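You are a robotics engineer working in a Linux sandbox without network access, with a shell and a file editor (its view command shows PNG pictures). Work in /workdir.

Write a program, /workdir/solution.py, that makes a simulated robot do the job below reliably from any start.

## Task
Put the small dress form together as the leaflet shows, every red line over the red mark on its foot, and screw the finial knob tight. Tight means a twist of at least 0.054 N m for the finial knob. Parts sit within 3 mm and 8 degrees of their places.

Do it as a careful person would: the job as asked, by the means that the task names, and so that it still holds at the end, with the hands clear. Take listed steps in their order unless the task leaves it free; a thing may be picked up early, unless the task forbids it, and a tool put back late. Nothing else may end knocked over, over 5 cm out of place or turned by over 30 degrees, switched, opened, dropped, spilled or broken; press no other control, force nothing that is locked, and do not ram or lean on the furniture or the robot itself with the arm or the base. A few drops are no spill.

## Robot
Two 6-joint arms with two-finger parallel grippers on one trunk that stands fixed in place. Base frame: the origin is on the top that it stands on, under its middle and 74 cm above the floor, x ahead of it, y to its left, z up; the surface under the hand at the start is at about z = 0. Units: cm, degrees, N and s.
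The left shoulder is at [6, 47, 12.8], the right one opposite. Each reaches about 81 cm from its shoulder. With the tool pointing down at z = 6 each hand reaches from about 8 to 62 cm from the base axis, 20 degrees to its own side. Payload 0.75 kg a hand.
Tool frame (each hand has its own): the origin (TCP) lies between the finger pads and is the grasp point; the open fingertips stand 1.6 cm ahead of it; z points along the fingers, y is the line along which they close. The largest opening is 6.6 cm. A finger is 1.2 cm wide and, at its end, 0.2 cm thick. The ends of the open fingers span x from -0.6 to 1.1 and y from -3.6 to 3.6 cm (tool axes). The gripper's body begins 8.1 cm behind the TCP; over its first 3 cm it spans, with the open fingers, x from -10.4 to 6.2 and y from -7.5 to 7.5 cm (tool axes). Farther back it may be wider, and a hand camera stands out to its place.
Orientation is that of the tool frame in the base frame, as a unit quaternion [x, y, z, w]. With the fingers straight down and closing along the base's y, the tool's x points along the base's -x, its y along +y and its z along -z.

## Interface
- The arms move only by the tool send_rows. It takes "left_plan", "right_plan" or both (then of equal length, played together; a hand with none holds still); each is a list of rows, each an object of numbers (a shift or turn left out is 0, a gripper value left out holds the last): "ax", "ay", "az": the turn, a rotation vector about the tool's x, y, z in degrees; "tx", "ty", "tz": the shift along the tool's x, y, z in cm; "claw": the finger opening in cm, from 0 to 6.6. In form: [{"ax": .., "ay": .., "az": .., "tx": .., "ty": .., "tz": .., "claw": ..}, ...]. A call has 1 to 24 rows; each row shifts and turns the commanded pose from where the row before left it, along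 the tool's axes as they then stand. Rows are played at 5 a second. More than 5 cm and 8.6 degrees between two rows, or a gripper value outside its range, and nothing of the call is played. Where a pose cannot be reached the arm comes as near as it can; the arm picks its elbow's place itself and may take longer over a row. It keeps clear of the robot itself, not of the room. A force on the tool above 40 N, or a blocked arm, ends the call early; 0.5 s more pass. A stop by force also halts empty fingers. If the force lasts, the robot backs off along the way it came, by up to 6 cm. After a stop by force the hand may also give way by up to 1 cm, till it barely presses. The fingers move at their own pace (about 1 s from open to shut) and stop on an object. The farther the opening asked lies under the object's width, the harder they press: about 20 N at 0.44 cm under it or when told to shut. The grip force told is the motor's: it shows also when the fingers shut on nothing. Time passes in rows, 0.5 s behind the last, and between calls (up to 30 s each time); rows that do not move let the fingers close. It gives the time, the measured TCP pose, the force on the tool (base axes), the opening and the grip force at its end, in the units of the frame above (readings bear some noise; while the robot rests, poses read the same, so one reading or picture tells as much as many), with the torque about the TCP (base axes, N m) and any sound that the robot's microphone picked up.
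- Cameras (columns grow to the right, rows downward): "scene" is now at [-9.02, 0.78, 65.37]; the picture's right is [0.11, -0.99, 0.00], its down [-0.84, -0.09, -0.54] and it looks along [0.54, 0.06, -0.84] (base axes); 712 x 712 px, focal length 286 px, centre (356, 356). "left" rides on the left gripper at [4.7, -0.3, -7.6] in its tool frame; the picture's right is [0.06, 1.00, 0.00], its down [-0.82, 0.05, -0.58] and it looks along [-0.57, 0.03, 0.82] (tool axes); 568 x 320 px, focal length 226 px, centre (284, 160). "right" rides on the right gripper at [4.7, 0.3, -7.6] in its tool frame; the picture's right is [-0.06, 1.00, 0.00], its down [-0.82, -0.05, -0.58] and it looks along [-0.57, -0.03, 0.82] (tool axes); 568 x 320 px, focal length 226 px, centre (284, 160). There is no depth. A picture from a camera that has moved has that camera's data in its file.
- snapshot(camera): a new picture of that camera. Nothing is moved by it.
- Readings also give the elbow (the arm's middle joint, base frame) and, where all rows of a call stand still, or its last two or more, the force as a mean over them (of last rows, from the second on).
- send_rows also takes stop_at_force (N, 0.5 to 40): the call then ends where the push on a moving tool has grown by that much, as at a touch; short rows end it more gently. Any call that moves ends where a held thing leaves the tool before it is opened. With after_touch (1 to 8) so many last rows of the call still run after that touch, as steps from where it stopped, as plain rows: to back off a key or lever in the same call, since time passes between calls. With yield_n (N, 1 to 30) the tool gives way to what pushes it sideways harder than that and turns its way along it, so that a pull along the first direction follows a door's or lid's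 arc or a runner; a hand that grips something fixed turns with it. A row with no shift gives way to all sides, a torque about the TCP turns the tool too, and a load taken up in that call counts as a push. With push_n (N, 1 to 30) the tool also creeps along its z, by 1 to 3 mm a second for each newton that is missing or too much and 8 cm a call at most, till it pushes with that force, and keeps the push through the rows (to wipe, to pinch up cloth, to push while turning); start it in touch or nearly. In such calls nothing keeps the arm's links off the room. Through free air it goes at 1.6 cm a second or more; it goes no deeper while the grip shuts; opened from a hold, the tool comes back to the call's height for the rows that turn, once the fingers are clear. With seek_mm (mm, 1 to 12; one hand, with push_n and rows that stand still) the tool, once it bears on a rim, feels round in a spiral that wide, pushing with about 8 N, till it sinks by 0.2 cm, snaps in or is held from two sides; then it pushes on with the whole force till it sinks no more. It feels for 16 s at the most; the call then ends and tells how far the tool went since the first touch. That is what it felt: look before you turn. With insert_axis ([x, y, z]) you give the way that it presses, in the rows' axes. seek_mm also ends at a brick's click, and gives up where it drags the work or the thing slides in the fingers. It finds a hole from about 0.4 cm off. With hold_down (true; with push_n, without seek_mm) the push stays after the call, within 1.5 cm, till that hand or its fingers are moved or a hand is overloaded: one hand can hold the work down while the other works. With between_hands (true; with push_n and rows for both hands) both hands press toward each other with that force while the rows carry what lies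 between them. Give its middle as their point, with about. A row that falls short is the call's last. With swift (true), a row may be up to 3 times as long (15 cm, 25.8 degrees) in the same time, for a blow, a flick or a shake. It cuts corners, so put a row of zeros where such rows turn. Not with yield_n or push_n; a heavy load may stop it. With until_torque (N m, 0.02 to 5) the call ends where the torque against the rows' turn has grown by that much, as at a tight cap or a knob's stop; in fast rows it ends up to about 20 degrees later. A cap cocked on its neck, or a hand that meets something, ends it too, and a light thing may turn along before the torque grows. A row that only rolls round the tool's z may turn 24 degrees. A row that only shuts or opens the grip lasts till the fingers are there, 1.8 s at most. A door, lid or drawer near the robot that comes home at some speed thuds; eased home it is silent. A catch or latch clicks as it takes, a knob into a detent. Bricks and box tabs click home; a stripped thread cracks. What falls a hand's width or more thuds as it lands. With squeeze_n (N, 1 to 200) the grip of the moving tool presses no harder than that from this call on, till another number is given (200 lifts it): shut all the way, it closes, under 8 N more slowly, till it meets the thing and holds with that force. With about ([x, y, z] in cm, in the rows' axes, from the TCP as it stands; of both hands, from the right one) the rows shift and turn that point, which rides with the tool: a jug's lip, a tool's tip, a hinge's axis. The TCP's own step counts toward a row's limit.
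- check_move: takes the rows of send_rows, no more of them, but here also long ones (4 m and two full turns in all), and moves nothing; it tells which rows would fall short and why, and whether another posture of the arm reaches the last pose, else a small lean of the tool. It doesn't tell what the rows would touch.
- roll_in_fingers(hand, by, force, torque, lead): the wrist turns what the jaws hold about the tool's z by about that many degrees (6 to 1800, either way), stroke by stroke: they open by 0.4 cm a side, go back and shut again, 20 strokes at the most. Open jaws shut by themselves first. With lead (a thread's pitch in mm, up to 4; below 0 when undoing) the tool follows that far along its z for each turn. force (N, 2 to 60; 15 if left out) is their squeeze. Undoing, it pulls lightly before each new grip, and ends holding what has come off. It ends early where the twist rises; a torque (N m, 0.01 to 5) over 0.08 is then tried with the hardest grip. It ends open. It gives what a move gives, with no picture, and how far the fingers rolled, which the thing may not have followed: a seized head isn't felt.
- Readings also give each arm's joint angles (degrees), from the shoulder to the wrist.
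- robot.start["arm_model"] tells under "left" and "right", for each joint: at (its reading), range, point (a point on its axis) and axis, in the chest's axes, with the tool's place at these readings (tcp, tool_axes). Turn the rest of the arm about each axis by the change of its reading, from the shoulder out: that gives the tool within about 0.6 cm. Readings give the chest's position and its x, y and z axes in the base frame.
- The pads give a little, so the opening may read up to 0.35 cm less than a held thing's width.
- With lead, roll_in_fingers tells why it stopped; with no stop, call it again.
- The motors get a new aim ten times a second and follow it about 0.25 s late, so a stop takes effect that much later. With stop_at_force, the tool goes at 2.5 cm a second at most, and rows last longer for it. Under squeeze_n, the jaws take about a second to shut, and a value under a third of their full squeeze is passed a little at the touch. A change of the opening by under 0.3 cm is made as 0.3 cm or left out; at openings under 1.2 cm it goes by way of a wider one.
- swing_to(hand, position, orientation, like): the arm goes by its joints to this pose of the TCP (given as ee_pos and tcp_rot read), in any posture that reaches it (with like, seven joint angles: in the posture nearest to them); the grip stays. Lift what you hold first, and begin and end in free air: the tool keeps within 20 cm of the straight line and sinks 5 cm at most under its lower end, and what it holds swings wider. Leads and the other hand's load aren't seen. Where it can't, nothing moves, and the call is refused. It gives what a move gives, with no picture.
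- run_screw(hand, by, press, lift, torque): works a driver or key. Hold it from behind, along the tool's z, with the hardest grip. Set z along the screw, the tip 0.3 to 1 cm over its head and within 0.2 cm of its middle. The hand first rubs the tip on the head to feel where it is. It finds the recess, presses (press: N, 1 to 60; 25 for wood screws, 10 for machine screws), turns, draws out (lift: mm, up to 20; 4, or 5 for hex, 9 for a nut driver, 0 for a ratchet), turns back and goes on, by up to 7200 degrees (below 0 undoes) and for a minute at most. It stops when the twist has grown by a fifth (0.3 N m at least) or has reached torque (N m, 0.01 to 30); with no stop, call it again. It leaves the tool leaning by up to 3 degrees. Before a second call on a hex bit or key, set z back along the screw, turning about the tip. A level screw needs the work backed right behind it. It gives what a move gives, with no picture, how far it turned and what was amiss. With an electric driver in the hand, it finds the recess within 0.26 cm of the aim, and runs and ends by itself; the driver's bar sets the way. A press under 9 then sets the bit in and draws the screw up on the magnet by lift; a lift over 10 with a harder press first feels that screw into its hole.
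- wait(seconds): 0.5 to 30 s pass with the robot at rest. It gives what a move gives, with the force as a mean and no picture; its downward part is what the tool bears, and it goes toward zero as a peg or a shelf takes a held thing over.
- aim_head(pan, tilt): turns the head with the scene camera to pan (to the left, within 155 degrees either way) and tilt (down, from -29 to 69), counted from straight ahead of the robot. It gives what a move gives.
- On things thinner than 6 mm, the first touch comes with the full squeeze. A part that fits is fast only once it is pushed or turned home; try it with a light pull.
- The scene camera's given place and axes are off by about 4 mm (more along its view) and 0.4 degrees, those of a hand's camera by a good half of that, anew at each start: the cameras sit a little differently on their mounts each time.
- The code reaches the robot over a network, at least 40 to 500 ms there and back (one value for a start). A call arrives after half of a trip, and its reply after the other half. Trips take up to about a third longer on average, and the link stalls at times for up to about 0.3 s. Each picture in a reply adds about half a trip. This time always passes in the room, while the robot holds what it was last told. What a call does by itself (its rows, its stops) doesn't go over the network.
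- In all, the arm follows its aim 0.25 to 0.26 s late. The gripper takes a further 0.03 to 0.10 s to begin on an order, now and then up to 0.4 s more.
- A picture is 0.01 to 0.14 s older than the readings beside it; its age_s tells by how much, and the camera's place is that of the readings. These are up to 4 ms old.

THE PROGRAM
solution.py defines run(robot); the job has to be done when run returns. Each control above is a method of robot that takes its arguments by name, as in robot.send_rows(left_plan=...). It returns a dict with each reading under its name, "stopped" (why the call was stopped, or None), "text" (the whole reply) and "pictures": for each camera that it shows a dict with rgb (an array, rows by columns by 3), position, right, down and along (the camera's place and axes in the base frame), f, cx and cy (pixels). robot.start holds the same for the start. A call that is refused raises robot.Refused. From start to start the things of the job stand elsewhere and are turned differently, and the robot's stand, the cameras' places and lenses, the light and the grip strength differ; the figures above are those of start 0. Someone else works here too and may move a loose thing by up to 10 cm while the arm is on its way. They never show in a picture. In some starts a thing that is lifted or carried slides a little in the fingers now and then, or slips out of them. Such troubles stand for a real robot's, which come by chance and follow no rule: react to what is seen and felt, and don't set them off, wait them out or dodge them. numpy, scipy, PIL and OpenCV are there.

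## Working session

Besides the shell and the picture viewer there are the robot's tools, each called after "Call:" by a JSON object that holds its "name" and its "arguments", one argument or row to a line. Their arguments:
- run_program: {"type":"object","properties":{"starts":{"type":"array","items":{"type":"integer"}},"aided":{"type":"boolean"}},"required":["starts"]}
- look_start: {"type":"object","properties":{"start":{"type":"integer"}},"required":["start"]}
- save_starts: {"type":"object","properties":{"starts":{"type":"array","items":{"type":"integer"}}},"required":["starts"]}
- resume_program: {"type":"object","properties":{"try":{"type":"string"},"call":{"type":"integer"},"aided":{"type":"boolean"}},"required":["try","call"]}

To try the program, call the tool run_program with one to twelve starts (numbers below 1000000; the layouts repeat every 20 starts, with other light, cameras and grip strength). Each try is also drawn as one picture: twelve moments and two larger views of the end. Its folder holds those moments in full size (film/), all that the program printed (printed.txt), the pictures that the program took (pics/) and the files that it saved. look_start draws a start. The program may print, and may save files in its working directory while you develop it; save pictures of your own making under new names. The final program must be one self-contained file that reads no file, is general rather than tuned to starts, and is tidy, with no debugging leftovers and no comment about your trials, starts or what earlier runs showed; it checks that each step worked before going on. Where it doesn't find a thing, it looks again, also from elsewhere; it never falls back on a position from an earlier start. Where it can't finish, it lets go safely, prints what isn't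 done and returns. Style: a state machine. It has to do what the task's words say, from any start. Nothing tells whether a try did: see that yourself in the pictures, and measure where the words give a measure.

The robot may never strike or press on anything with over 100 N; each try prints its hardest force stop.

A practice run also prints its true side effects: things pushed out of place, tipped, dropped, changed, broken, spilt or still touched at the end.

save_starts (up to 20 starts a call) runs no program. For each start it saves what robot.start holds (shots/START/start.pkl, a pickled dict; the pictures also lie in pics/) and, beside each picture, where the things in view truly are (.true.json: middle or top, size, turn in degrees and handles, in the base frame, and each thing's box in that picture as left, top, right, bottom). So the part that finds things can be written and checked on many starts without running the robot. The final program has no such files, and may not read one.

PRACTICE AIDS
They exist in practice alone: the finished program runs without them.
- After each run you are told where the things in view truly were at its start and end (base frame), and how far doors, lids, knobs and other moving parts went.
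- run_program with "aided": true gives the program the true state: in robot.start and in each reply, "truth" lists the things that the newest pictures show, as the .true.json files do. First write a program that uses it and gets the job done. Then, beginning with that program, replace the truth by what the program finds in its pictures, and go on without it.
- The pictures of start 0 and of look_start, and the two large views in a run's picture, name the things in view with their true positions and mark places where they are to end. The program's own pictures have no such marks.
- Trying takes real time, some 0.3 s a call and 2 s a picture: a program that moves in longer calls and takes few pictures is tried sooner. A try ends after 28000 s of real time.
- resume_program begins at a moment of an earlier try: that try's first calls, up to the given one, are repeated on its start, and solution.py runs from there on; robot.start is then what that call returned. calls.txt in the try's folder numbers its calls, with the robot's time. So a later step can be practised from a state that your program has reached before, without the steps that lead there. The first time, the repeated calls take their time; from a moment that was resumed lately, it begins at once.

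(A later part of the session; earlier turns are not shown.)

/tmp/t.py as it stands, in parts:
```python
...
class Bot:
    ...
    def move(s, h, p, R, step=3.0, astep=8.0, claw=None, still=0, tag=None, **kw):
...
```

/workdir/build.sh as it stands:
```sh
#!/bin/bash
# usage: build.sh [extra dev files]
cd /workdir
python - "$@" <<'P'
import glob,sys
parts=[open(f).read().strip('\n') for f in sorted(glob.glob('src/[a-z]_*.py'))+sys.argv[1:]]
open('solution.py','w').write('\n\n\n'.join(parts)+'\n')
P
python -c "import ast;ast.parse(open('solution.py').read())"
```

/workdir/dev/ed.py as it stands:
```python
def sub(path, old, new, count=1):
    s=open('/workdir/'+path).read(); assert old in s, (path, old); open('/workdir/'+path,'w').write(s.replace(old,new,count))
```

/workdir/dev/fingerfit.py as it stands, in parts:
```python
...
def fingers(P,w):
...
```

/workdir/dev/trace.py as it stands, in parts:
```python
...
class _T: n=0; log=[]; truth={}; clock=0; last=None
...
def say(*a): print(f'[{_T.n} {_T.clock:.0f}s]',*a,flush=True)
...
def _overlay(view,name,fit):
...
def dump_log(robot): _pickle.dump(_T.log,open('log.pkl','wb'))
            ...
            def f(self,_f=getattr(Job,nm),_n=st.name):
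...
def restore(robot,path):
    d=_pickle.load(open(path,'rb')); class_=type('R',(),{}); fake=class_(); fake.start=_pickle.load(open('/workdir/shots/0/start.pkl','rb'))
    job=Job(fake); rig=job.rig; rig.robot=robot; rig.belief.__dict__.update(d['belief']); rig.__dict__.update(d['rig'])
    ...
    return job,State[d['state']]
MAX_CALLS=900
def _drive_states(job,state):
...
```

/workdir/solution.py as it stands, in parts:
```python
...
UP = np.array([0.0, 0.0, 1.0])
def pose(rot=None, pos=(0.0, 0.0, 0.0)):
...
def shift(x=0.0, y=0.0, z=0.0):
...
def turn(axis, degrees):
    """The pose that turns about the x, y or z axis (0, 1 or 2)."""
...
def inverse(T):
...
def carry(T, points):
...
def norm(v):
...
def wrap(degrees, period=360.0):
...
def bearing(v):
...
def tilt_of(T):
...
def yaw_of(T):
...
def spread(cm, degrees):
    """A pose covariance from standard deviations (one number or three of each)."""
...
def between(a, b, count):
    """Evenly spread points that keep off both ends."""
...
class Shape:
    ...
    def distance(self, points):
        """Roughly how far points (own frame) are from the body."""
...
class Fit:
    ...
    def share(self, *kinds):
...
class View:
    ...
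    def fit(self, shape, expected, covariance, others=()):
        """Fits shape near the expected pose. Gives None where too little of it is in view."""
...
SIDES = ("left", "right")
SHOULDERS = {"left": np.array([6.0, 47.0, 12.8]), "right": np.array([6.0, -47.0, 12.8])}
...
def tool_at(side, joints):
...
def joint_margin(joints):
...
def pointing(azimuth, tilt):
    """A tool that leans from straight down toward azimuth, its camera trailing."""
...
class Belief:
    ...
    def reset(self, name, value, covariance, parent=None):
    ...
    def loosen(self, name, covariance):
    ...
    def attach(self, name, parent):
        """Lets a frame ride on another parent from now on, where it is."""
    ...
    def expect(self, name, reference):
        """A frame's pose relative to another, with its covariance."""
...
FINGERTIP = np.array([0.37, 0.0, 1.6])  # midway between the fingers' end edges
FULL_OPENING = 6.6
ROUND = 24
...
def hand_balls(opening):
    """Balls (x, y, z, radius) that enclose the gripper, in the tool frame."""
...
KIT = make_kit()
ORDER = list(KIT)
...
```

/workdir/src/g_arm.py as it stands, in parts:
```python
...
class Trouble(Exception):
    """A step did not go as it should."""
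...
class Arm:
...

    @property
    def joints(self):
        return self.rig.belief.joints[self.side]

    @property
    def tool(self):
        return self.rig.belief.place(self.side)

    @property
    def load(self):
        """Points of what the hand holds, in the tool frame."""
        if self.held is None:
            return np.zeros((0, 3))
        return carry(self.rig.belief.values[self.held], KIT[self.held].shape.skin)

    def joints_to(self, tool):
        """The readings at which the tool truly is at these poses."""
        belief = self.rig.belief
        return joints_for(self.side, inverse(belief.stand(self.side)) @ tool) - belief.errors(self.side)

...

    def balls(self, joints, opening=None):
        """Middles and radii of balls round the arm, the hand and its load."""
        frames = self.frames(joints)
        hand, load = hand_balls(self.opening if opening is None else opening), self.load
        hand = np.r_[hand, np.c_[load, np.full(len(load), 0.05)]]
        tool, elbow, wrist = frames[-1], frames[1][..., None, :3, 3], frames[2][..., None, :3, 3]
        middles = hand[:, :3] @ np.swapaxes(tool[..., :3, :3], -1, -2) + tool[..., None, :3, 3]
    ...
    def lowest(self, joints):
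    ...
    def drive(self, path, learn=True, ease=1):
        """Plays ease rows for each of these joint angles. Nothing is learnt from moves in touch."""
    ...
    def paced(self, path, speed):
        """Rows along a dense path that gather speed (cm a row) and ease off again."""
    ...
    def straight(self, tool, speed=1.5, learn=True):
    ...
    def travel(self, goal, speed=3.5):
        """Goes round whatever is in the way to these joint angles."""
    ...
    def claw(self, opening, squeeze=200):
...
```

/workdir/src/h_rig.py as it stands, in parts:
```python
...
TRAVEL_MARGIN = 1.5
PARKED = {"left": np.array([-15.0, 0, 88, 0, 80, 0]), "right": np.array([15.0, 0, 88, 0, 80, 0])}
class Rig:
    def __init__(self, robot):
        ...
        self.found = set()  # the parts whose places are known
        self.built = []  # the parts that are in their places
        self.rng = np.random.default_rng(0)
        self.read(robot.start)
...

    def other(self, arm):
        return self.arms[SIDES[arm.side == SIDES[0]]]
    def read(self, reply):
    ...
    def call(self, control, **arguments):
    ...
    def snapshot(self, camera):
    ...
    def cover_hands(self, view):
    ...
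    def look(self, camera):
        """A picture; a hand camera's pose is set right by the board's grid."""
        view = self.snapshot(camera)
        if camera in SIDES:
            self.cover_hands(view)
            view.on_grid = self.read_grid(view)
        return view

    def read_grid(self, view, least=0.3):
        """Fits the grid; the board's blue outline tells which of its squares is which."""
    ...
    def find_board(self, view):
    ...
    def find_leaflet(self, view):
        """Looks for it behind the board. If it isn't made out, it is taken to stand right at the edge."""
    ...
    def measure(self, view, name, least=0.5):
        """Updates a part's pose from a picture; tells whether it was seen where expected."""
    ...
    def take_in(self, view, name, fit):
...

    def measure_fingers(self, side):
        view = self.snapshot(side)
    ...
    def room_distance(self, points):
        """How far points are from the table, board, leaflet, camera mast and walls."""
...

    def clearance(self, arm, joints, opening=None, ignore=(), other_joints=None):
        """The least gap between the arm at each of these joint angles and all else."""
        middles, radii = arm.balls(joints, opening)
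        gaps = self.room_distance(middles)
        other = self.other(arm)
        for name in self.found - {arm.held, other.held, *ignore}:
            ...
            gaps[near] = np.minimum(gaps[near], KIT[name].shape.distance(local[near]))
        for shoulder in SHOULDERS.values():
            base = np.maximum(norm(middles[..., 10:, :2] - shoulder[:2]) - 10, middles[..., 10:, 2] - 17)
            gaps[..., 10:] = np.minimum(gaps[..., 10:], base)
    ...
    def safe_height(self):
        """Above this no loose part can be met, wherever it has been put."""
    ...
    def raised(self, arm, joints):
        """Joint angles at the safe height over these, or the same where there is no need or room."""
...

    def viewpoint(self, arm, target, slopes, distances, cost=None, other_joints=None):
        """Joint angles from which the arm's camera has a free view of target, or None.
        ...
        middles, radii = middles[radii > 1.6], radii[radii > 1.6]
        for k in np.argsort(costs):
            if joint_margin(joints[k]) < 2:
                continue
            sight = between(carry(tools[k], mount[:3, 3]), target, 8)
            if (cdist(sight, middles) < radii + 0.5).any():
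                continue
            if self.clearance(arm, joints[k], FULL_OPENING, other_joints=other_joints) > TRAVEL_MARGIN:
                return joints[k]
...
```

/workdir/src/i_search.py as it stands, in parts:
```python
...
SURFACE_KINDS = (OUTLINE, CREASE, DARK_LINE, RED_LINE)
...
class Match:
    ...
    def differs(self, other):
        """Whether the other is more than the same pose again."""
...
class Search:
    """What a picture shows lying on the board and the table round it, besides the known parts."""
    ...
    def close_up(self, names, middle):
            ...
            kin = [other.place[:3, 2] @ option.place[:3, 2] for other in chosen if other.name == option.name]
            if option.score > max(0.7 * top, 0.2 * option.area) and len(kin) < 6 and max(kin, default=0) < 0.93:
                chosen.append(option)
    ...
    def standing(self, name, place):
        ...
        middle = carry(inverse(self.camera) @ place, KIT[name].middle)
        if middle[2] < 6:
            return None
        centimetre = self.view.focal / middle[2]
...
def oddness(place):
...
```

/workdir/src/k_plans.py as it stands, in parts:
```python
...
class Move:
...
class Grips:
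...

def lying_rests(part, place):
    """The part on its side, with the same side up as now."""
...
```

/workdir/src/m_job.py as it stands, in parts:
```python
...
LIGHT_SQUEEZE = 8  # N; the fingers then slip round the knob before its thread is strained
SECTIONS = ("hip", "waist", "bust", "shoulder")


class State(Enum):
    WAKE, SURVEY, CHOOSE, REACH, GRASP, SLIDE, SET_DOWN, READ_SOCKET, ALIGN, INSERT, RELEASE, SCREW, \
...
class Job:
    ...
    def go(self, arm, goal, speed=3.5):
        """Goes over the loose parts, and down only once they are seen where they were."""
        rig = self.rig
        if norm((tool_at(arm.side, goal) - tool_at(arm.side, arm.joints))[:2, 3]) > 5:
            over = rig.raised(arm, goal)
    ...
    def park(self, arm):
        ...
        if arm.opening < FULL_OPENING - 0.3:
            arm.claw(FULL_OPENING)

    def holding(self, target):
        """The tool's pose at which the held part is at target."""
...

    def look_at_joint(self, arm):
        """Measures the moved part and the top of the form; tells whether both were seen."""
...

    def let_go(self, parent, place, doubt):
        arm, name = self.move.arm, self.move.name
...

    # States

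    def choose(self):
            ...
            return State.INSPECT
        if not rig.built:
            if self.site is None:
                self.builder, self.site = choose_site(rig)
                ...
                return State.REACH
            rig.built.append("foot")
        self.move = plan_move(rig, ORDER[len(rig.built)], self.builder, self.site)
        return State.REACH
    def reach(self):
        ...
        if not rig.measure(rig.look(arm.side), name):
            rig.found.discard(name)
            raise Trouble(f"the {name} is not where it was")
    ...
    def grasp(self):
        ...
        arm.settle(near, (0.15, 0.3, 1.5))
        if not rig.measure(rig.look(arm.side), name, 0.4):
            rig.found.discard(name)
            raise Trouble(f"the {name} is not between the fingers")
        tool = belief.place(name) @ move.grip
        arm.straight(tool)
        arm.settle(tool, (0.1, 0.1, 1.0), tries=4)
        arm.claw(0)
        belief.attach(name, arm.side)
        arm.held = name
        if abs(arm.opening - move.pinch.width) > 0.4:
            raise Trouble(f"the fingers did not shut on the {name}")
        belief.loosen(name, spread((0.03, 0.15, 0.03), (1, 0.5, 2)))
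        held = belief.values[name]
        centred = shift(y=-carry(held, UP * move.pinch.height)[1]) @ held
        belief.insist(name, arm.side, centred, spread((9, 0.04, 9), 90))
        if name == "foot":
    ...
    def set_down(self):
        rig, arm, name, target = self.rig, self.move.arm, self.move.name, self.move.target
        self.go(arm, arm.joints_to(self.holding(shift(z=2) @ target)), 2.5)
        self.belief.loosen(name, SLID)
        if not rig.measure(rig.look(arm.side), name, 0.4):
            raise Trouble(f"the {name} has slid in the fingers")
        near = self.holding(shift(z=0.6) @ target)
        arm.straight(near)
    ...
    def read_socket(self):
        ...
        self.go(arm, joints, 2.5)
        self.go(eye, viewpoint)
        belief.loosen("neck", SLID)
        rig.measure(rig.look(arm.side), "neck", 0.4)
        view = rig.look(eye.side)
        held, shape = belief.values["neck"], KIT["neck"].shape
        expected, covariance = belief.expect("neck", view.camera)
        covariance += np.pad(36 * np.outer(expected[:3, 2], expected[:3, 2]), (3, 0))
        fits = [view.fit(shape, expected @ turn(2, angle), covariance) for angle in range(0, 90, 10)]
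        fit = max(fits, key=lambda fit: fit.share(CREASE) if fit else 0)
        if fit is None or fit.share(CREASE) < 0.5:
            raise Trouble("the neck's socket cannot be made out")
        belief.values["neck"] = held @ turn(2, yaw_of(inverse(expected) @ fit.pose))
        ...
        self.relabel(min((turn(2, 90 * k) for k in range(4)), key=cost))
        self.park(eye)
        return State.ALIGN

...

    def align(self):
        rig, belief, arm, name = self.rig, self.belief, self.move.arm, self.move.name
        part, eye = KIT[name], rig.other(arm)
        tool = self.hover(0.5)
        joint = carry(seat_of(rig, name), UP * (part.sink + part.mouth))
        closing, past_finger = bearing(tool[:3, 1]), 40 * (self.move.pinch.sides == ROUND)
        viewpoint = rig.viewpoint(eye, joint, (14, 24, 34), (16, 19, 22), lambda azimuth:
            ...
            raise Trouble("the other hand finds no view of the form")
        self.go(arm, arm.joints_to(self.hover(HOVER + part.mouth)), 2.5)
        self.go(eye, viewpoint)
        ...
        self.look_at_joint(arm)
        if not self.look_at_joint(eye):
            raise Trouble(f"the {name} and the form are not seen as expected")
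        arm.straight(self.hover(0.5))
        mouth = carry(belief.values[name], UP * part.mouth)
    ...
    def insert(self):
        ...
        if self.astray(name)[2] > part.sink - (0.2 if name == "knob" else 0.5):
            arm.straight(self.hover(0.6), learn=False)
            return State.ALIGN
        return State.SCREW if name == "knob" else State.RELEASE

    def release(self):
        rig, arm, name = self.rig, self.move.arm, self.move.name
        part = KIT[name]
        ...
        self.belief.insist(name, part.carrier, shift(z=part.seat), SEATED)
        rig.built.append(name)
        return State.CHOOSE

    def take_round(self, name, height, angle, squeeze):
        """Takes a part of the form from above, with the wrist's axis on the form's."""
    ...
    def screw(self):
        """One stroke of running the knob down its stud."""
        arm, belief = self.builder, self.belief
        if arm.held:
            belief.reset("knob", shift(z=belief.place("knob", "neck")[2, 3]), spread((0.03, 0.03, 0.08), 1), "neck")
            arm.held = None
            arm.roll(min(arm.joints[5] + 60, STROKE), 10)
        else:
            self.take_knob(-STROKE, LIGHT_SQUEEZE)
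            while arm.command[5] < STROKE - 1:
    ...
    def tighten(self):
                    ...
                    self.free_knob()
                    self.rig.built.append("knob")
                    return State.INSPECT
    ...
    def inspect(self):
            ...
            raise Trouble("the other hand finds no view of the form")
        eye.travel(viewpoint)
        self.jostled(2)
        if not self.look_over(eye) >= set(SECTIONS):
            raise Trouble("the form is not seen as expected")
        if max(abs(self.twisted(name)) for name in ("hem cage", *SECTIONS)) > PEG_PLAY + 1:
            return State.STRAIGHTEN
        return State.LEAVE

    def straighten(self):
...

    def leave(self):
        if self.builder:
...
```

```bash
cd /workdir; cat >> dev/ed.py <<'E'
def cut(path,a,b,new=''):
    s=open('/workdir/'+path).read(); i=s.index(a); j=s.index(b,i) if b else len(s); open('/workdir/'+path,'w').write(s[:i]+new+s[j:])
E
python - <<'E'
exec(open('/workdir/dev/ed.py').read())
sub('src/i_search.py','len(kin) < 6','len(kin) < (16 if KIT[option.name].radius < 2 else 6)')
sub('src/i_search.py','''            if option.score > max(0.7 * top, 0.2 * option.area) and len(kin) < (16 if KIT[option.name].radius < 2 else 6) and max(kin, default=0) < 0.93:
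''','''            new = len(kin) < (16 if KIT[option.name].radius < 2 else 6) and max(kin, default=0) < 0.93
            if new and option.score > max(0.7 * top, 0.2 * option.area):
''')
sub('src/i_search.py','''        if middle[2] < 6:
            return None''','''        if middle[2] < 6 or self.view.camera != "scene camera" and norm(middle) > 38:
            return None''')
sub('src/g_arm.py','''        """Middles and radii of balls round the arm, the hand and its load."""
        frames = self.frames(joints)
        hand, load = hand_balls(self.opening if opening is None else opening), self.load
        hand = np.r_[hand, np.c_[load, np.full(len(load), 0.05)]]
''','''        """Middles and radii of balls round the arm and its load, or round the empty arm so far open."""
        frames = self.frames(joints)
        hand = hand_balls(opening or self.opening)
        if self.held and not opening:
            load = carry(self.rig.belief.values[self.held], KIT[self.held].shape.skin)
            hand = np.r_[hand, np.c_[load, np.full(len(load), 0.05)]]
''')
cut('src/g_arm.py','''    @property
    def load(self):''','    def joints_to(')
sub('src/h_rig.py','''        self.built = []''','''        self.rough = set()  # those of them that have only been seen from afar
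        self.built = []''')
sub('src/h_rig.py','''    def other(self, arm):''','''    @property
    def missing(self):
        return [name for name in ORDER if name not in self.found]

    @property
    def loose(self):
        return {name for name in self.found if self.belief.parents[name] == "board"}

    def note(self, name, place, doubt):
        """Takes a part to lie at about this place in the board's frame."""
        self.belief.reset(name, place, doubt, "board")
        self.found.add(name)
        self.rough.add(name)

    def forget(self, name):
        self.found.discard(name)
        self.rough.discard(name)

    def other(self, arm):''')
sub('src/h_rig.py','''    def clearance(self, arm''','''    def distance(self, points, ignore=()):
        """How far points are from the room and from the parts that no hand holds."""
        gaps = self.room_distance(points)
        for name in self.found - {*(arm.held for arm in self.arms.values()), *ignore}:
            local = carry(inverse(self.belief.place(name)), points)
            near = norm(local) < 16
            gaps[near] = np.minimum(gaps[near], KIT[name].shape.distance(local[near]))
        return gaps

    def clearance(self, arm''')
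cut('src/h_rig.py','''        gaps = self.room_distance(middles)
''','''        for shoulder in SHOULDERS.values():
            base''','''        gaps, other = self.distance(middles, ignore), self.other(arm)
''')
sub('src/h_rig.py','''            sight = between(carry(tools[k], mount[:3, 3]), target, 8)
            if (cdist(sight, middles) < radii + 0.5).any():
                continue
''','''            sight = between(carry(tools[k], mount[:3, 3]), target, 12)
            if (cdist(sight, middles) < radii + 0.5).any() or self.distance(sight[norm(sight - target) > 6]).min() < 0.7:
                continue
''')
sub('src/h_rig.py','''        view = self.snapshot(camera)
        if camera in SIDES:
            self.cover_hands(view)
            view.on_grid = self.read_grid(view)
        return view
''','''        view = self.snapshot(camera)
        if camera in SIDES:
            self.cover_hands(view)
            if self.read_grid(view):
                self.aligned.add(camera)
        return view
''')
sub('src/h_rig.py','''        self.rng = np''','''        self.aligned = set()  # the arms whose cameras have seen the grid
        self.rng = np''')
sub('src/h_rig.py','''    def measure_fingers(''','''    def check_places(self, view, names):
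        """Forgets those of these parts that the picture shows to be gone; gives those it can't tell of."""
        search = Search(self, view, self.found - self.loose)
        verdicts = {name: search.standing(name, self.belief.place(name, "board")) for name in names}
        for name in names:
            if verdicts[name] is False:
                self.forget(name)
        return {name for name in names if verdicts[name] is None}

    def sight(self, view):
        """Notes the missing parts that the picture shows; tells whether there are any."""
        sightings = Search(self, view, self.found).sightings(self.missing)
        for sighting in sightings:
            self.note(sighting.name, sighting.place, lying_doubt(sighting.name, sighting.place))
        return bool(sightings)

    def measure_fingers(''')
cut('src/k_plans.py','def lying_rests(',None,'''def plan_set_down(rig, move, site):
    """A place on the board for the part in the hand, upright if that can be done."""
    part, place = KIT[move.name], rig.belief.place(move.name)
    grips = Grips(part, place)
    grips.poses, grips.pinches = inverse(rig.belief.values[move.name])[None], [move.pinch]
    spots = free_spots(rig, move.name, site)
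    for rest in (np.eye(4), *lying_rests(part, place)):
        stops = [shift(*spot) @ turn(2, angle) @ rest for spot, _ in spots for angle in range(0, 360, 30)]
        costs = grips.costs(rig, move.arm, stops, 3)[:, 0] if stops else [np.inf]
        if np.isfinite(np.min(costs)):
            return Move(move.name, move.arm, grips.poses[0], move.pinch, stops[np.argmin(costs)], False)
    raise Trouble(f"there is no room to put the {move.name} down")


def lying_rests(part, place):
    """A round part on its side, with the same side up as now."""
    if part.pinches[-1].sides != ROUND:
        return []
    tilt = min(part.shape.rests, key=lambda tilt: abs(tilt - 90))
    rot = turn(1, -tilt) @ turn(2, -bearing(place[2, :2]))
    skin = carry(rot, part.shape.skin)
    return [shift(-skin[:, 0].mean(), 0, -skin[:, 2].min()) @ rot]
''')

J='src/m_job.py'
cut(J,'class State(Enum):','    def holding(self','''MOST_SETBACKS = 8  # on the way to any one part's place
MOST_SEARCHES = 8
MOST_STROKES = 12
HEAD_AIMS = ((0, 55), (12, 48), (-12, 62))
SWEEP_SPOTS = [(x, y, 1) for x in (-12, -32, 12, 32) for y in (16, -10)]  # in the board's frame


class State(Enum):
    WAKE, SURVEY, SWEEP, EXAMINE, CHECK_FORM, CHOOSE, REACH, GRASP, SLIDE, SET_DOWN, READ_SOCKET, ALIGN, \\
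        INSERT, RELEASE, SCREW, TIGHTEN, INSPECT, STRAIGHTEN, RECOVER, LEAVE, DONE = range(21)


class Job:
    """Each state is a method that gives the next state. Trouble in any of them leads to RECOVER."""

    def __init__(self, robot):
        self.rig = Rig(robot)
        self.belief = self.rig.belief
        self.builder = self.site = self.move = None
        self.awake = self.form_in_doubt = self.straight = False
        self.setbacks = self.searches = self.sweeps = self.tries = self.strokes = self.straightenings = 0
        self.free_twists = []

    def run(self):
        state = State.WAKE
        while state is not State.DONE:
            state = self.step(state)
        self.report()

    def step(self, state):
        try:
            return getattr(self, state.name.lower())()
        except Trouble as trouble:
            print(f"{state.name}: {trouble}")
            return State.RECOVER

    def report(self):
        undone = [name for name in ORDER if name not in self.rig.built]
        if undone:
            print("Not done: these parts are not fitted or not tight:", ", ".join(undone))
        elif not self.straight:
            print("Not done: the red lines were not seen to stand over the foot's mark.")
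        else:
            print("Done: the form is put together and its knob is tight.")

    # Getting about

    def go(self, arm, goal, speed=3.5):
        """Goes over the loose parts, and down only once they are seen where they were."""
        rig = self.rig
        if norm((tool_at(arm.side, goal) - tool_at(arm.side, arm.joints))[:2, 3]) > 5:
            over = rig.raised(arm, goal)
            for stop in (rig.raised(arm, arm.joints), over):
                if abs(stop - arm.joints).max() > 0.5:
                    arm.travel(stop, speed)
            if over is goal:
                return
            self.watch(arm)
        arm.travel(goal, speed)

    def watch(self, arm):
        rig = self.rig
        unseen = rig.check_places(rig.look("scene"), rig.loose) - set(rig.built)
        if any(norm((self.belief.place(name) - arm.tool)[:2, 3]) < 20 for name in unseen):
            rig.check_places(rig.look(arm.side), unseen)
        if rig.missing:
            raise Trouble(f"the {rig.missing[0]} is not where it was")

    def park(self, *arms):
        for arm in arms:
            if abs(arm.joints - PARKED[arm.side]).max() > 3:
                self.go(arm, PARKED[arm.side])
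            if not arm.held and arm.opening < FULL_OPENING - 0.3:
                arm.claw(FULL_OPENING)

    def look_from_above(self, target, cost=None):
        """A picture of target by the nearer free hand, which keeps over the loose parts."""
        rig = self.rig
        for arm in sorted(rig.arms.values(), key=lambda arm: norm(SHOULDERS[arm.side] - target)):
            parked = PARKED[rig.other(arm).side]
            viewpoint = None if arm.held else rig.viewpoint(arm, target, (40, 50, 60), (23, 26, 29), cost, parked,
                                                            rig.safe_height() - 0.5)
            if viewpoint is not None:
                self.park(rig.other(arm))
                self.go(arm, viewpoint)
                return rig.look(arm.side)
        return None

    def looks_round(self, name, count):
        """Pictures of a part from different sides; a section is seen on its broad side first."""
        used = []
        for _ in range(count):
            place = self.belief.place(name)

            def cost(azimuth):
                aside = abs(wrap(azimuth - bearing(place[:3, 1]), 180)) * (name in SECTIONS)
                return aside / 25 + sum(3 * (abs(wrap(azimuth - other)) < 55) for other in used)

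            view = self.look_from_above(carry(place, KIT[name].middle), cost)
            if view is None:
                return
            used.append(bearing(self.belief.place(view.camera)[:3, 2]))
            yield view

    def beside_joint(self, name, tool):
        """Where the other hand can watch a part go on the form, with the builder's tool at this pose."""
        rig, part = self.rig, KIT[name]
        joint = carry(seat_of(rig, name), UP * (part.sink + part.mouth))
        closing, past_finger = bearing(tool[:3, 1]), 40 * (part.pinches[0].sides == ROUND)
        viewpoint = rig.viewpoint(rig.other(self.builder), joint, (14, 24, 34), (16, 19, 22), lambda azimuth:
                                  abs(abs(wrap(azimuth - closing, 180)) - past_finger) / 40,
                                  self.builder.joints_to(tool))
        if viewpoint is None:
            raise Trouble("the other hand finds no view of the form")
        return viewpoint

    def stand_over_form(self):
        """Brings the builder's empty hand over the knob, and the other hand to watch it."""
        arm = self.builder
        top = carry(self.belief.place("knob"), UP * (KIT["knob"].shape.height + 2 + FINGERTIP[2]))
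        if norm(arm.tool[:3, 3] - top) > 7:
            tool = shift(*top) @ pointing(bearing(top - SHOULDERS[arm.side]), 0)
            viewpoint = self.beside_joint("knob", tool @ shift(z=4))
            self.park(self.rig.other(arm))
            self.go(arm, arm.joints_to(tool))
            self.go(self.rig.other(arm), viewpoint)

    # Handling

''')
cut(J,'''    # States
''','''        if not rig.built:
            if self.site is None''','''    # States: finding the things

    def wake(self):
        rig = self.rig
        for arm in rig.arms.values():
            measured = rig.measure_fingers(arm.side)
            arm.drive(arm.paced(np.linspace(arm.joints, PARKED[arm.side], 30), 3.5))
            if not measured:
                rig.measure_fingers(arm.side)
        board_seen = False
        for pan, tilt in HEAD_AIMS:
            rig.call("aim_head", pan=pan, tilt=tilt)
            view = rig.look("scene")
            board_seen = rig.find_board(view)
            if board_seen and rig.find_leaflet(view):
                break
        if not board_seen:
            raise Trouble("the work board is not seen")
        for arm in rig.arms.values():
            for inward in (0, 12, 24):
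                if arm.side not in rig.aligned:
                    if inward:
                        arm.travel(PARKED[arm.side] + (inward * np.sign(PARKED[arm.side][0]), 0, 0, 0, 10, 0))
                    rig.look(arm.side)
        if len(rig.aligned) < 2:
            raise Trouble("a hand's camera does not make out the board's grid")
        self.awake = True
        return State.SURVEY

    def survey(self):
        """Looks for the missing parts with the head, the arms out of the way."""
        rig = self.rig
        self.searches += 1
        if self.searches > MOST_SEARCHES:
            print("SURVEY: not found:", ", ".join(rig.missing))
            return State.LEAVE
        self.park(*rig.arms.values())
        view = rig.look("scene")
        rig.check_places(view, rig.loose)
        if rig.missing and (self.searches % 3 == 0 or not rig.sight(view)):
            return State.SWEEP
        return State.CHOOSE

    def sweep(self):
        """Looks for the missing parts with the hands, over one piece of the table after another."""
        for _ in SWEEP_SPOTS:
            self.sweeps += 1
            view = self.look_from_above(carry(self.belief.place("board"), SWEEP_SPOTS[self.sweeps % len(SWEEP_SPOTS)]))
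            if view and self.rig.sight(view):
                return State.CHOOSE
        self.searches += 2
        return State.SURVEY

    def examine(self):
        """Looks closely at a part that was seen from afar: which it is, how it lies, where its front is."""
        rig, belief = self.rig, self.belief
        name = max(rig.rough, key=lambda name: belief.place(name)[1, 3])
        best = 0.5
        for count, view in enumerate(self.looks_round(name, 3)):
            middle = carry(belief.place(name, "board"), KIT[name].middle)
            matches = Search(rig, view, rig.found - {name}).close_up({name, *rig.rough, *rig.missing}, middle)
            if not matches:
                break
            match = matches[0]
            lead = match.rating - max((other.rating for other in matches if match.differs(other)), default=0)
            clearness = match.fit.share(*SURFACE_KINDS) + min(lead, 0.3) - 0.1
            if clearness > best:
                best = clearness
                if match.name != name:
                    if match.name in rig.rough:
                        rig.note(name, belief.values[match.name], spread(1, 9))
                    else:
                        rig.forget(name)
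                rig.note(match.name, match.start, match.doubt)
                rig.take_in(view, match.name, match.fit)
                if match.name != name:
                    return State.CHOOSE
                if lead > (0.2 if name in SECTIONS else 0.1) and best > 0.65 and (count or not oddness(match.start)):
                    break
        if best == 0.5:
            rig.forget(name)
        rig.rough.discard(name)
        return State.CHOOSE

    def check_form(self):
        """After a mishap, finds out how much of the form still stands."""
        rig = self.rig
        standing = [name for name in ORDER[1:] if name in rig.found and self.belief.parents[name] in KIT]
        self.belief.loosen("foot", spread((0.2, 0.2, 0), (0, 0, 2)))
        self.jostled(2)
        for name in reversed(standing):
            if any(rig.measure(view, name, 0.4) for view in self.looks_round(name, 2)):
                break
            rig.forget(name)
            del rig.built[ORDER.index(name):]
        self.form_in_doubt = False
        return State.CHOOSE

    # States: moving the parts

    def choose(self):
        rig = self.rig
        held = self.move and self.move.arm.held
        if rig.rough and not held:
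            return State.EXAMINE
        if rig.missing:
            return State.SURVEY
        self.searches = 0
        if self.form_in_doubt:
            return State.CHECK_FORM
        if held:
            self.tries += 1
            if self.move.fits and self.tries < 5:
                return State.READ_SOCKET if held == "neck" else State.ALIGN
            self.move = plan_set_down(rig, self.move, self.site)
            return State.SET_DOWN
        if rig.built == ORDER:
            return State.INSPECT
        if self.belief.parents["knob"] == "neck":
            self.stand_over_form()
            return State.SCREW
''')
sub(J,'''            rig.built.append("foot")
''','''            self.fitted("foot")
''')
sub(J,'''        rig.built.append(name)
        return State.CHOOSE''','''        self.fitted(name)
        return State.CHOOSE''')
sub(J,'self.rig.built.append("knob")','self.fitted("knob")')
sub(J,'''    def let_go(self''','''    def fitted(self, name):
        self.rig.built.append(name)
        self.setbacks = 0

    def in_hand(self, slid=SLID):
        """Measures the carried part anew; tells whether it is seen between the fingers."""
        arm = self.move.arm
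        self.belief.loosen(arm.held, slid)
        return self.rig.measure(self.rig.look(arm.side), arm.held, 0.4)

    def let_go(self''')
sub(J,'rig.found.discard(name)','rig.forget(name)',9)
sub(J,'''        belief.attach(name, arm.side)
        arm.held = name
        if abs(arm.opening - move.pinch.width) > 0.4:
            raise Trouble(f"the fingers did not shut on the {name}")
''','''        if abs(arm.opening - move.pinch.width) > 0.4:
            rig.forget(name)
            raise Trouble(f"the fingers did not shut on the {name}")
        belief.attach(name, arm.side)
        arm.held, self.tries = name, 0
''')
sub(J,'''        if not rig.measure(rig.look(arm.side), name, 0.4):
            raise Trouble(f"the {name} has not come up with the hand")
        if not move.fits:
            return State.SET_DOWN
        if name == "neck":
            return State.READ_SOCKET
        self.relabel(inverse(seat_of(rig, name)) @ move.target)
        return State.ALIGN
''','''        if move.fits:
            self.relabel(inverse(seat_of(rig, name)) @ move.target)
        if not self.in_hand(SLID / 4):
            raise Trouble(f"the {name} has not come up with the hand")
        if not move.fits:
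            return State.SET_DOWN
        return State.READ_SOCKET if name == "neck" else State.ALIGN
''')
sub(J,'''        rig, arm, name, target = self.rig, self.move.arm, self.move.name, self.move.target
        self.go(arm, arm.joints_to(self.holding(shift(z=2) @ target)), 2.5)
        self.belief.loosen(name, SLID)
        if not rig.measure(rig.look(arm.side), name, 0.4):
            raise Trouble(f"the {name} has slid in the fingers")
''','''        arm, target = self.move.arm, self.move.target
        self.go(arm, arm.joints_to(self.holding(shift(z=2) @ target)), 2.5)
        if not self.in_hand() and not self.in_hand(9 * SLID) and not self.tries:
            raise Trouble(f"the {arm.held} has slid in the fingers")
''')
sub(J,'''            rig.forget(name)
            return State.SURVEY
        return State.CHOOSE''','''            rig.forget(name)
            raise Trouble(f"the {name} has not stayed where it was put")
        return State.CHOOSE''')
sub(J,'''        belief.loosen("neck", SLID)
        rig.measure(rig.look(arm.side), "neck", 0.4)
''','''        self.in_hand()
''')
cut(J,'''        part, eye = KIT[name], rig.other(arm)
        tool = self.hover(0.5)''','''        self.go(arm, arm.joints_to(self.hover(HOVER''','''        part, eye = KIT[name], rig.other(arm)
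        viewpoint = self.beside_joint(name, self.hover(0.5))
        self.park(eye)
''')
sub(J,'''    def align(self):''','''    def backwards(self, view, name):
        """Whether a section's red line is on the other side than it was taken to be."""
        expected, covariance = self.belief.expect(name, view.camera)
        fits = [view.fit(KIT[name].shape, expected @ turn(2, angle), covariance + spread(0.1, 1)) for angle in (0, 180)]
        front, back = (fit.red_mark if fit else 0 for fit in fits)
        return back > front + 0.12

    def align(self):''')
sub(J,'''        self.park(eye)
        self.go(arm, arm.joints_to(self.hover(HOVER''','''        self.go(arm, arm.joints_to(self.hover(HOVER''')
sub(J,'''        if not self.look_at_joint(eye):
            raise Trouble(f"the {name} and the form are not seen as expected")
''','''        view = rig.look(eye.side)
        if name in SECTIONS and self.backwards(view, name):
            self.relabel(turn(2, 180))
            self.move.fits = False
            raise Trouble(f"the {name} is held back to front")
        if not self.measure_joint(view):
            raise Trouble(f"the {name} and the form are not seen as expected")
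''')
cut(J,'    def look_at_joint(','    def fitted(','''    def measure_joint(self, view):
        """Measures the moved part and the top of the form; tells whether both were seen."""
        seen = [self.rig.measure(view, name, 0.4) for name in (self.move.name, *self.rig.built[:-3:-1])]
        return seen[0] and any(seen[1:])

    def look_at_joint(self, arm):
        return self.measure_joint(self.rig.look(arm.side))

''')
sub(J,'''            arm.straight(self.hover(0.6), learn=False)
            return State.ALIGN
''','''            arm.straight(self.hover(0.6), learn=False)
            self.tries += 1
            if self.tries > 1:
                raise Trouble(f"the {name} does not go on")
            return State.ALIGN
''')
sub(J,'''    def take_round(self''','''    # States: the knob and the red lines

    def take_round(self''')
sub(J,'''        arm, belief = self.builder, self.belief
        if arm.held:''','''        arm, belief = self.builder, self.belief
        self.strokes += 1
        if self.strokes > MOST_STROKES:
            self.strokes -= 2
            raise Trouble("the knob does not get tight")
        if arm.held:
            self.strokes = 0''')
sub(J,'''        if max(abs(self.twisted(name)) for name in ("hem cage", *SECTIONS)) > PEG_PLAY + 1:
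            return State.STRAIGHTEN
        return State.LEAVE
''','''        worst = max(abs(self.twisted(name)) for name in ("hem cage", *SECTIONS))
        self.straight = worst < 7.5
        if worst > PEG_PLAY + 1 and self.straightenings < 3:
            return State.STRAIGHTEN
        return State.LEAVE
''')
sub(J,'''        eye.travel(viewpoint)
        self.jostled(2)''','''        self.go(eye, viewpoint)
        self.jostled(2)''')
sub(J,'''        arm.claw(FULL_OPENING)
        across =''','''        self.straightenings += 1
        self.straight = False
        self.stand_over_form()
        arm.claw(FULL_OPENING)
        across =''')
cut(J,'    def leave(self):',None,'''    # States: mishaps and the end

    def withdraw(self, arm):
        """Takes a hand back from where it works. It keeps only what it carries."""
        if arm.held and (arm.held == "foot" or arm.opening < self.move.pinch.width - 0.45):
            self.rig.forget(arm.held)
            arm.held = None
        if not arm.held and arm.opening < FULL_OPENING - 0.3:
            arm.claw(max(arm.opening, 2) + FINGER_ROOM)
        if self.rig.clearance(arm, arm.joints) < TRAVEL_MARGIN:
            tool = shift(z=3) @ arm.tool if arm.held else arm.tool @ shift(z=-BACK_OFF)
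            if joint_margin(arm.joints_to(tool)) > -6:
                arm.straight(tool, learn=False)

    def recover(self):
        self.setbacks += 1
        if self.setbacks > MOST_SETBACKS:
            return State.LEAVE if self.setbacks <= MOST_SETBACKS + 3 else State.DONE
        if not self.awake:
            return State.WAKE
        self.rig.call("wait", seconds=1)
        for arm in self.rig.arms.values():
            self.withdraw(arm)
            if arm.held and not self.in_hand(9 * SLID):
                self.move.fits = False
        self.form_in_doubt = bool(self.rig.built)
        return State.SURVEY

    def leave(self):
        """Puts down what is still carried, and takes both hands clear."""
        self.setbacks = max(self.setbacks, MOST_SETBACKS)
        if self.awake:
            for arm in self.rig.arms.values():
                self.withdraw(arm)
                if arm.held:
                    self.tries += 1
                    self.move = plan_set_down(self.rig, self.move, self.site)
                    self.set_down()
            self.park(*self.rig.arms.values())
        return State.DONE


def run(robot):
    Job(robot).run()
''')
sub(J,'''        if rig.missing:
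            raise Trouble(f"the {rig.missing[0]} is not where it was")
''','''        if known - rig.found:
            raise Trouble(f"the {min(known - rig.found)} is not where it was")
''')
sub(J,'''        rig = self.rig
        unseen = rig''','''        rig, known = self.rig, set(self.rig.found)
        unseen = rig''')
sub('src/h_rig.py','cost=None, other_joints=None):','cost=None, other_joints=None, floor=0):')
sub('src/h_rig.py','''        for k in np.argsort(costs):
            if joint_margin(joints[k]) < 2:
                continue
''','''        costs[(joint_margin(joints) < 2) | (arm.lowest(joints) < floor)] = np.inf
        for k in np.argsort(costs)[:np.isfinite(costs).sum()]:
''')
sub(J,'''SECTIONS = ("hip", "waist", "bust", "shoulder")


MOST''','''SECTIONS = ("hip", "waist", "bust", "shoulder")
MOST''')
E
cat > dev/x7.py <<'E'
RESUME=None
def _examine_log(f=Search.close_up):
    def g(self,names,middle):
        ms=f(self,names,middle)
        if ms:
            m=ms[0]; lead=m.rating-max((o.rating for o in ms if m.differs(o)),default=0); P=self.camera@m.fit.pose
            print(f'  [{self.view.n}] {self.view.camera[0]} close-up {m.name} share {m.fit.share(*SURFACE_KINDS):.2f} lead {lead:.2f} red {m.fit.red_mark:.2f} tilt {tilt_of(P):.0f}'); _overlay(self.view,m.name,m.fit)
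        else: print(f'  [{self.view.n}] close-up nothing')
        return ms
    Search.close_up=g
_examine_log()
def _vs_truth(job):
    out=[]
    for n in ORDER:
        if n in job.rig.found and n in _T.truth and job.belief.parents[n]=='board':
            T=job.belief.place(n); t=_T.truth[n]; out.append(f"{n[:4]} d{norm(carry(T,KIT[n].middle)[:2]-t['centre'][:2]):.1f} t{tilt_of(T):.0f}/{t['tilt']}"+(f" y{wrap(yaw_of(T)-t['yaw'],360/KIT[n].symmetry):.0f}" if n not in('neck','knob') and t['tilt']<45 else ''))
    return ' | '.join(out)
_choose1=Job.choose
def _choose2(self):
    first=self.site is None and not self.rig.rough and not self.rig.missing
    if first: say('KNOWN',_vs_truth(self))
    return _choose1(self)
Job.choose=_choose2
def run(robot):
    import sys,contextlib,io,traceback
    if not RESUME: _pickle.dump(robot.start,open('start.pkl','wb'))
    job,state=restore(robot,RESUME) if RESUME else (Job(robot),State.WAKE)
    with open('trace.txt','w',buffering=1) as f, contextlib.redirect_stdout(f):
        try: _drive_states(job,state); job.report()
        except Exception: traceback.print_exc(file=f)
    lines=open('trace.txt').read().split('\n'); notes=[l[:110] for l in lines if l and not l.startswith(('[','  ['))]
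    print('\n'.join(notes[-8:])); say('built',len(job.rig.built)); dump_log(robot)
E
sed -i 's/^MAX_CALLS=900/MAX_CALLS=1300/' dev/trace.py; ./build.sh dev/trace.py dev/x7.py; python -m pyflakes solution.py 2>/dev/null | head; sed -n '/# Handling/,/# States: finding/p' src/m_job.py
```

```text
    # Handling

    def holding(self, target):
        """The tool's pose at which the held part is at target."""
        return target @ inverse(self.belief.values[self.move.name])

    def astray(self, name):
        """A part's step from its seat, in its carrier's frame."""
        part = KIT[name]
        return offset(self.belief.place(name, part.carrier), shift(z=part.seat))

    def jostled(self, degrees=1):
        """Allows for the form's having shifted within its play."""
        self.belief.loosen("foot", spread((0.03, 0.03, 0), (0, 0, 0.5)))
        for name in self.rig.built[1:]:
            self.belief.loosen(name, spread((0.015, 0.015, 0), (0, 0, degrees)))

    def measure_joint(self, view):
        """Measures the moved part and the top of the form; tells whether both were seen."""
        seen = [self.rig.measure(view, name, 0.4) for name in (self.move.name, *self.rig.built[:-3:-1])]
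        return seen[0] and any(seen[1:])

    def look_at_joint(self, arm):
        return self.measure_joint(self.rig.look(arm.side))

    def fitted(self, name):
        self.rig.built.append(name)
        self.setbacks = 0

    def in_hand(self, slid=SLID):
        """Measures the carried part anew; tells whether it is seen between the fingers."""
        arm = self.move.arm
        self.belief.loosen(arm.held, slid)
        return self.rig.measure(self.rig.look(arm.side), arm.held, 0.4)

    def let_go(self, parent, place, doubt):
        arm, name = self.move.arm, self.move.name
        arm.claw(self.move.pinch.width + FINGER_ROOM)
        arm.held = None
        self.belief.reset(name, place, doubt, parent)
        arm.straight(arm.tool @ shift(z=-BACK_OFF))

    # States: finding the things
```

```bash
cd /workdir; python - <<'E'
exec(open('/workdir/dev/ed.py').read())
J='src/m_job.py'
cut(J,'''        used = []
        for _ in range(count):''','''            view = self.look_from_above(carry(place''','''        place, used = self.belief.place(name), []

        def cost(azimuth):
            aside = abs(wrap(azimuth - bearing(place[:3, 1]), 180)) * (name in SECTIONS)
            return aside / 25 + sum(3 * (abs(wrap(azimuth - other)) < 55) for other in used)

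        for _ in range(count):
''')
sub(J,'''                rig.note(match.name, match.start, match.doubt)
                rig.take_in(view, match.name, match.fit)
                if match.name != name:
                    return State.CHOOSE
''','''                name = match.name
                rig.note(name, match.start, match.doubt)
                rig.take_in(view, name, match.fit)
''')
E
echo "MAX_CALLS=130" > dev/x8.py; ./build.sh dev/trace.py dev/x7.py dev/x8.py
```

```text
(no output)
```

Call:
{"name": "run_program", "arguments": {
  "starts": [40,54,44],
  "aided": true
}}

```text
start 40: the program ran to its end; ended at 226 s after 130 calls; force stops 0; side effects: none; picture: runs/018_start40/film.png
truly, at the start (base frame, cm): dress form foot middle [39.1, 4.0, 2.3], turned -92.0 degrees; turned column middle [23.2, 3.9, 4.8], turned -149.0 degrees; hem cage middle [27.1, -8.7, 3.0], turned -32.0 degrees; hip section middle [38.9, -11.5, 3.5], turned 109.0 degrees; waist section middle [51.7, 32.7, 3.2], turned 19.0 degrees; bust section middle [46.0, 18.3, 3.6], turned -106.0 degrees; shoulder section middle [24.5, -22.5, 3.2], turned 169.0 degrees; neck section middle [41.5, 36.9, 2.5], turned 89.0 degrees; finial knob middle [34.4, -30.5, 2.2], turned 118.0 degrees; dress form work board middle [36.1, 4.1, 0.5], turned -92.0 degrees; dress form leaflet middle [65.5, 4.1, 13.3], turned -91.0 degrees
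truly, at the end (base frame, cm): dress form foot middle [26.8, 14.4, 2.3], turned -17.0 degrees; turned column middle [26.9, 14.3, 6.4], turned 162.0 degrees; hem cage middle [26.8, 14.3, 7.0], turned -18.0 degrees; hip section middle [38.9, -11.4, 3.5], turned 109.0 degrees; waist section middle [51.7, 32.7, 3.2], turned 19.0 degrees; bust section middle [46.0, 18.3, 3.6], turned -106.0 degrees; shoulder section middle [24.5, -22.5, 3.2], turned 169.0 degrees; finial knob middle [34.4, -30.5, 2.2], turned 118.0 degrees; dress form work board middle [36.1, 4.1, 0.5], turned -92.0 degrees; dress form leaflet middle [65.5, 4.1, 13.3], turned -91.0 degrees
Not done: these parts are not fitted or not tight: hip, waist, bust, shoulder, neck, knob
[130 226s] built 3

start 54: the program ran to its end; ended at 317 s after 133 calls; force stops 0; side effects: none; picture: runs/018_start54/film.png
truly, at the start (base frame, cm): dress form foot middle [30.3, -4.2, 2.3], turned -112.0 degrees; turned column middle [19.0, -15.5, 4.8], turned -88.0 degrees; hem cage middle [24.0, 12.3, 3.0], turned 107.0 degrees; hip section middle [36.1, -18.0, 3.5], turned 50.0 degrees; waist section middle [27.7, 27.9, 3.2], turned -48.0 degrees; bust section middle [39.6, 17.8, 3.6], turned -64.0 degrees; shoulder section middle [25.4, -26.6, 3.2], turned -61.0 degrees; neck section middle [53.9, 20.3, 1.3], turned -100.0 degrees; finial knob middle [44.8, -40.8, 2.2], turned 78.0 degrees; dress form work board middle [33.5, -4.0, 0.5], turned -90.0 degrees; dress form leaflet middle [61.1, -4.1, 13.3], turned -91.0 degrees
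truly, at the end (base frame, cm): dress form foot middle [30.3, -4.2, 2.3], turned -112.0 degrees; turned column middle [19.0, -15.5, 4.8], turned -88.0 degrees; hem cage middle [24.0, 12.3, 3.0], turned 107.0 degrees; hip section middle [36.1, -18.0, 3.5], turned 50.0 degrees; waist section middle [27.7, 27.9, 3.2], turned -48.0 degrees; bust section middle [39.6, 17.8, 3.6], turned -64.0 degrees; shoulder section middle [25.4, -26.6, 3.2], turned -61.0 degrees; neck section middle [53.9, 20.3, 1.3], turned -100.0 degrees; finial knob middle [44.8, -40.8, 2.2], turned 78.0 degrees; dress form work board middle [33.5, -4.0, 0.5], turned -90.0 degrees; dress form leaflet middle [61.1, -4.1, 13.3], turned -91.0 degrees
Not done: these parts are not fitted or not tight: foot, column, hem cage, hip, waist, bust, shoulder, neck, k
[133 317s] built 0

start 44: the program ran to its end; ended at 270 s after 131 calls; force stops 0; side effects: form cage is still touched; picture: runs/018_start44/film.png
truly, at the start (base frame, cm): dress form foot middle [43.9, 2.3, 2.3], turned -174.0 degrees; turned column middle [11.1, -18.6, 1.4], turned -107.0 degrees; hem cage middle [23.1, 3.8, 3.0], turned -32.0 degrees; hip section middle [41.4, -11.5, 3.5], turned -116.0 degrees; waist section middle [45.1, 36.7, 3.2], turned -108.0 degrees; bust section middle [38.2, 13.8, 3.6], turned 80.0 degrees; shoulder section middle [24.4, -34.1, 3.2], turned 158.0 degrees; neck section middle [36.1, 36.8, 2.5], turned 20.0 degrees; finial knob middle [51.8, -24.3, 1.4], turned 82.0 degrees; dress form work board middle [33.5, 1.0, 0.5], turned -90.0 degrees; dress form leaflet middle [61.5, 1.0, 13.3], turned -90.0 degrees
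truly, at the end (base frame, cm): dress form foot middle [24.0, -12.3, 2.3], turned -165.0 degrees; turned column middle [24.0, -12.3, 6.4], turned -165.0 degrees; hem cage middle [24.0, -12.3, 7.0], turned 15.0 degrees; hip section middle [41.3, -11.5, 3.5], turned -117.0 degrees; bust section middle [38.2, 13.8, 3.6], turned 80.0 degrees; shoulder section middle [24.3, -34.2, 3.2], turned 158.0 degrees; dress form work board middle [33.4, 0.9, 0.5], turned -90.0 degrees; dress form leaflet middle [61.5, 1.0, 13.3], turned -90.0 degrees
Not done: these parts are not fitted or not tight: hem cage, hip, waist, bust, shoulder, neck, knob
[131 270s] built 2
```

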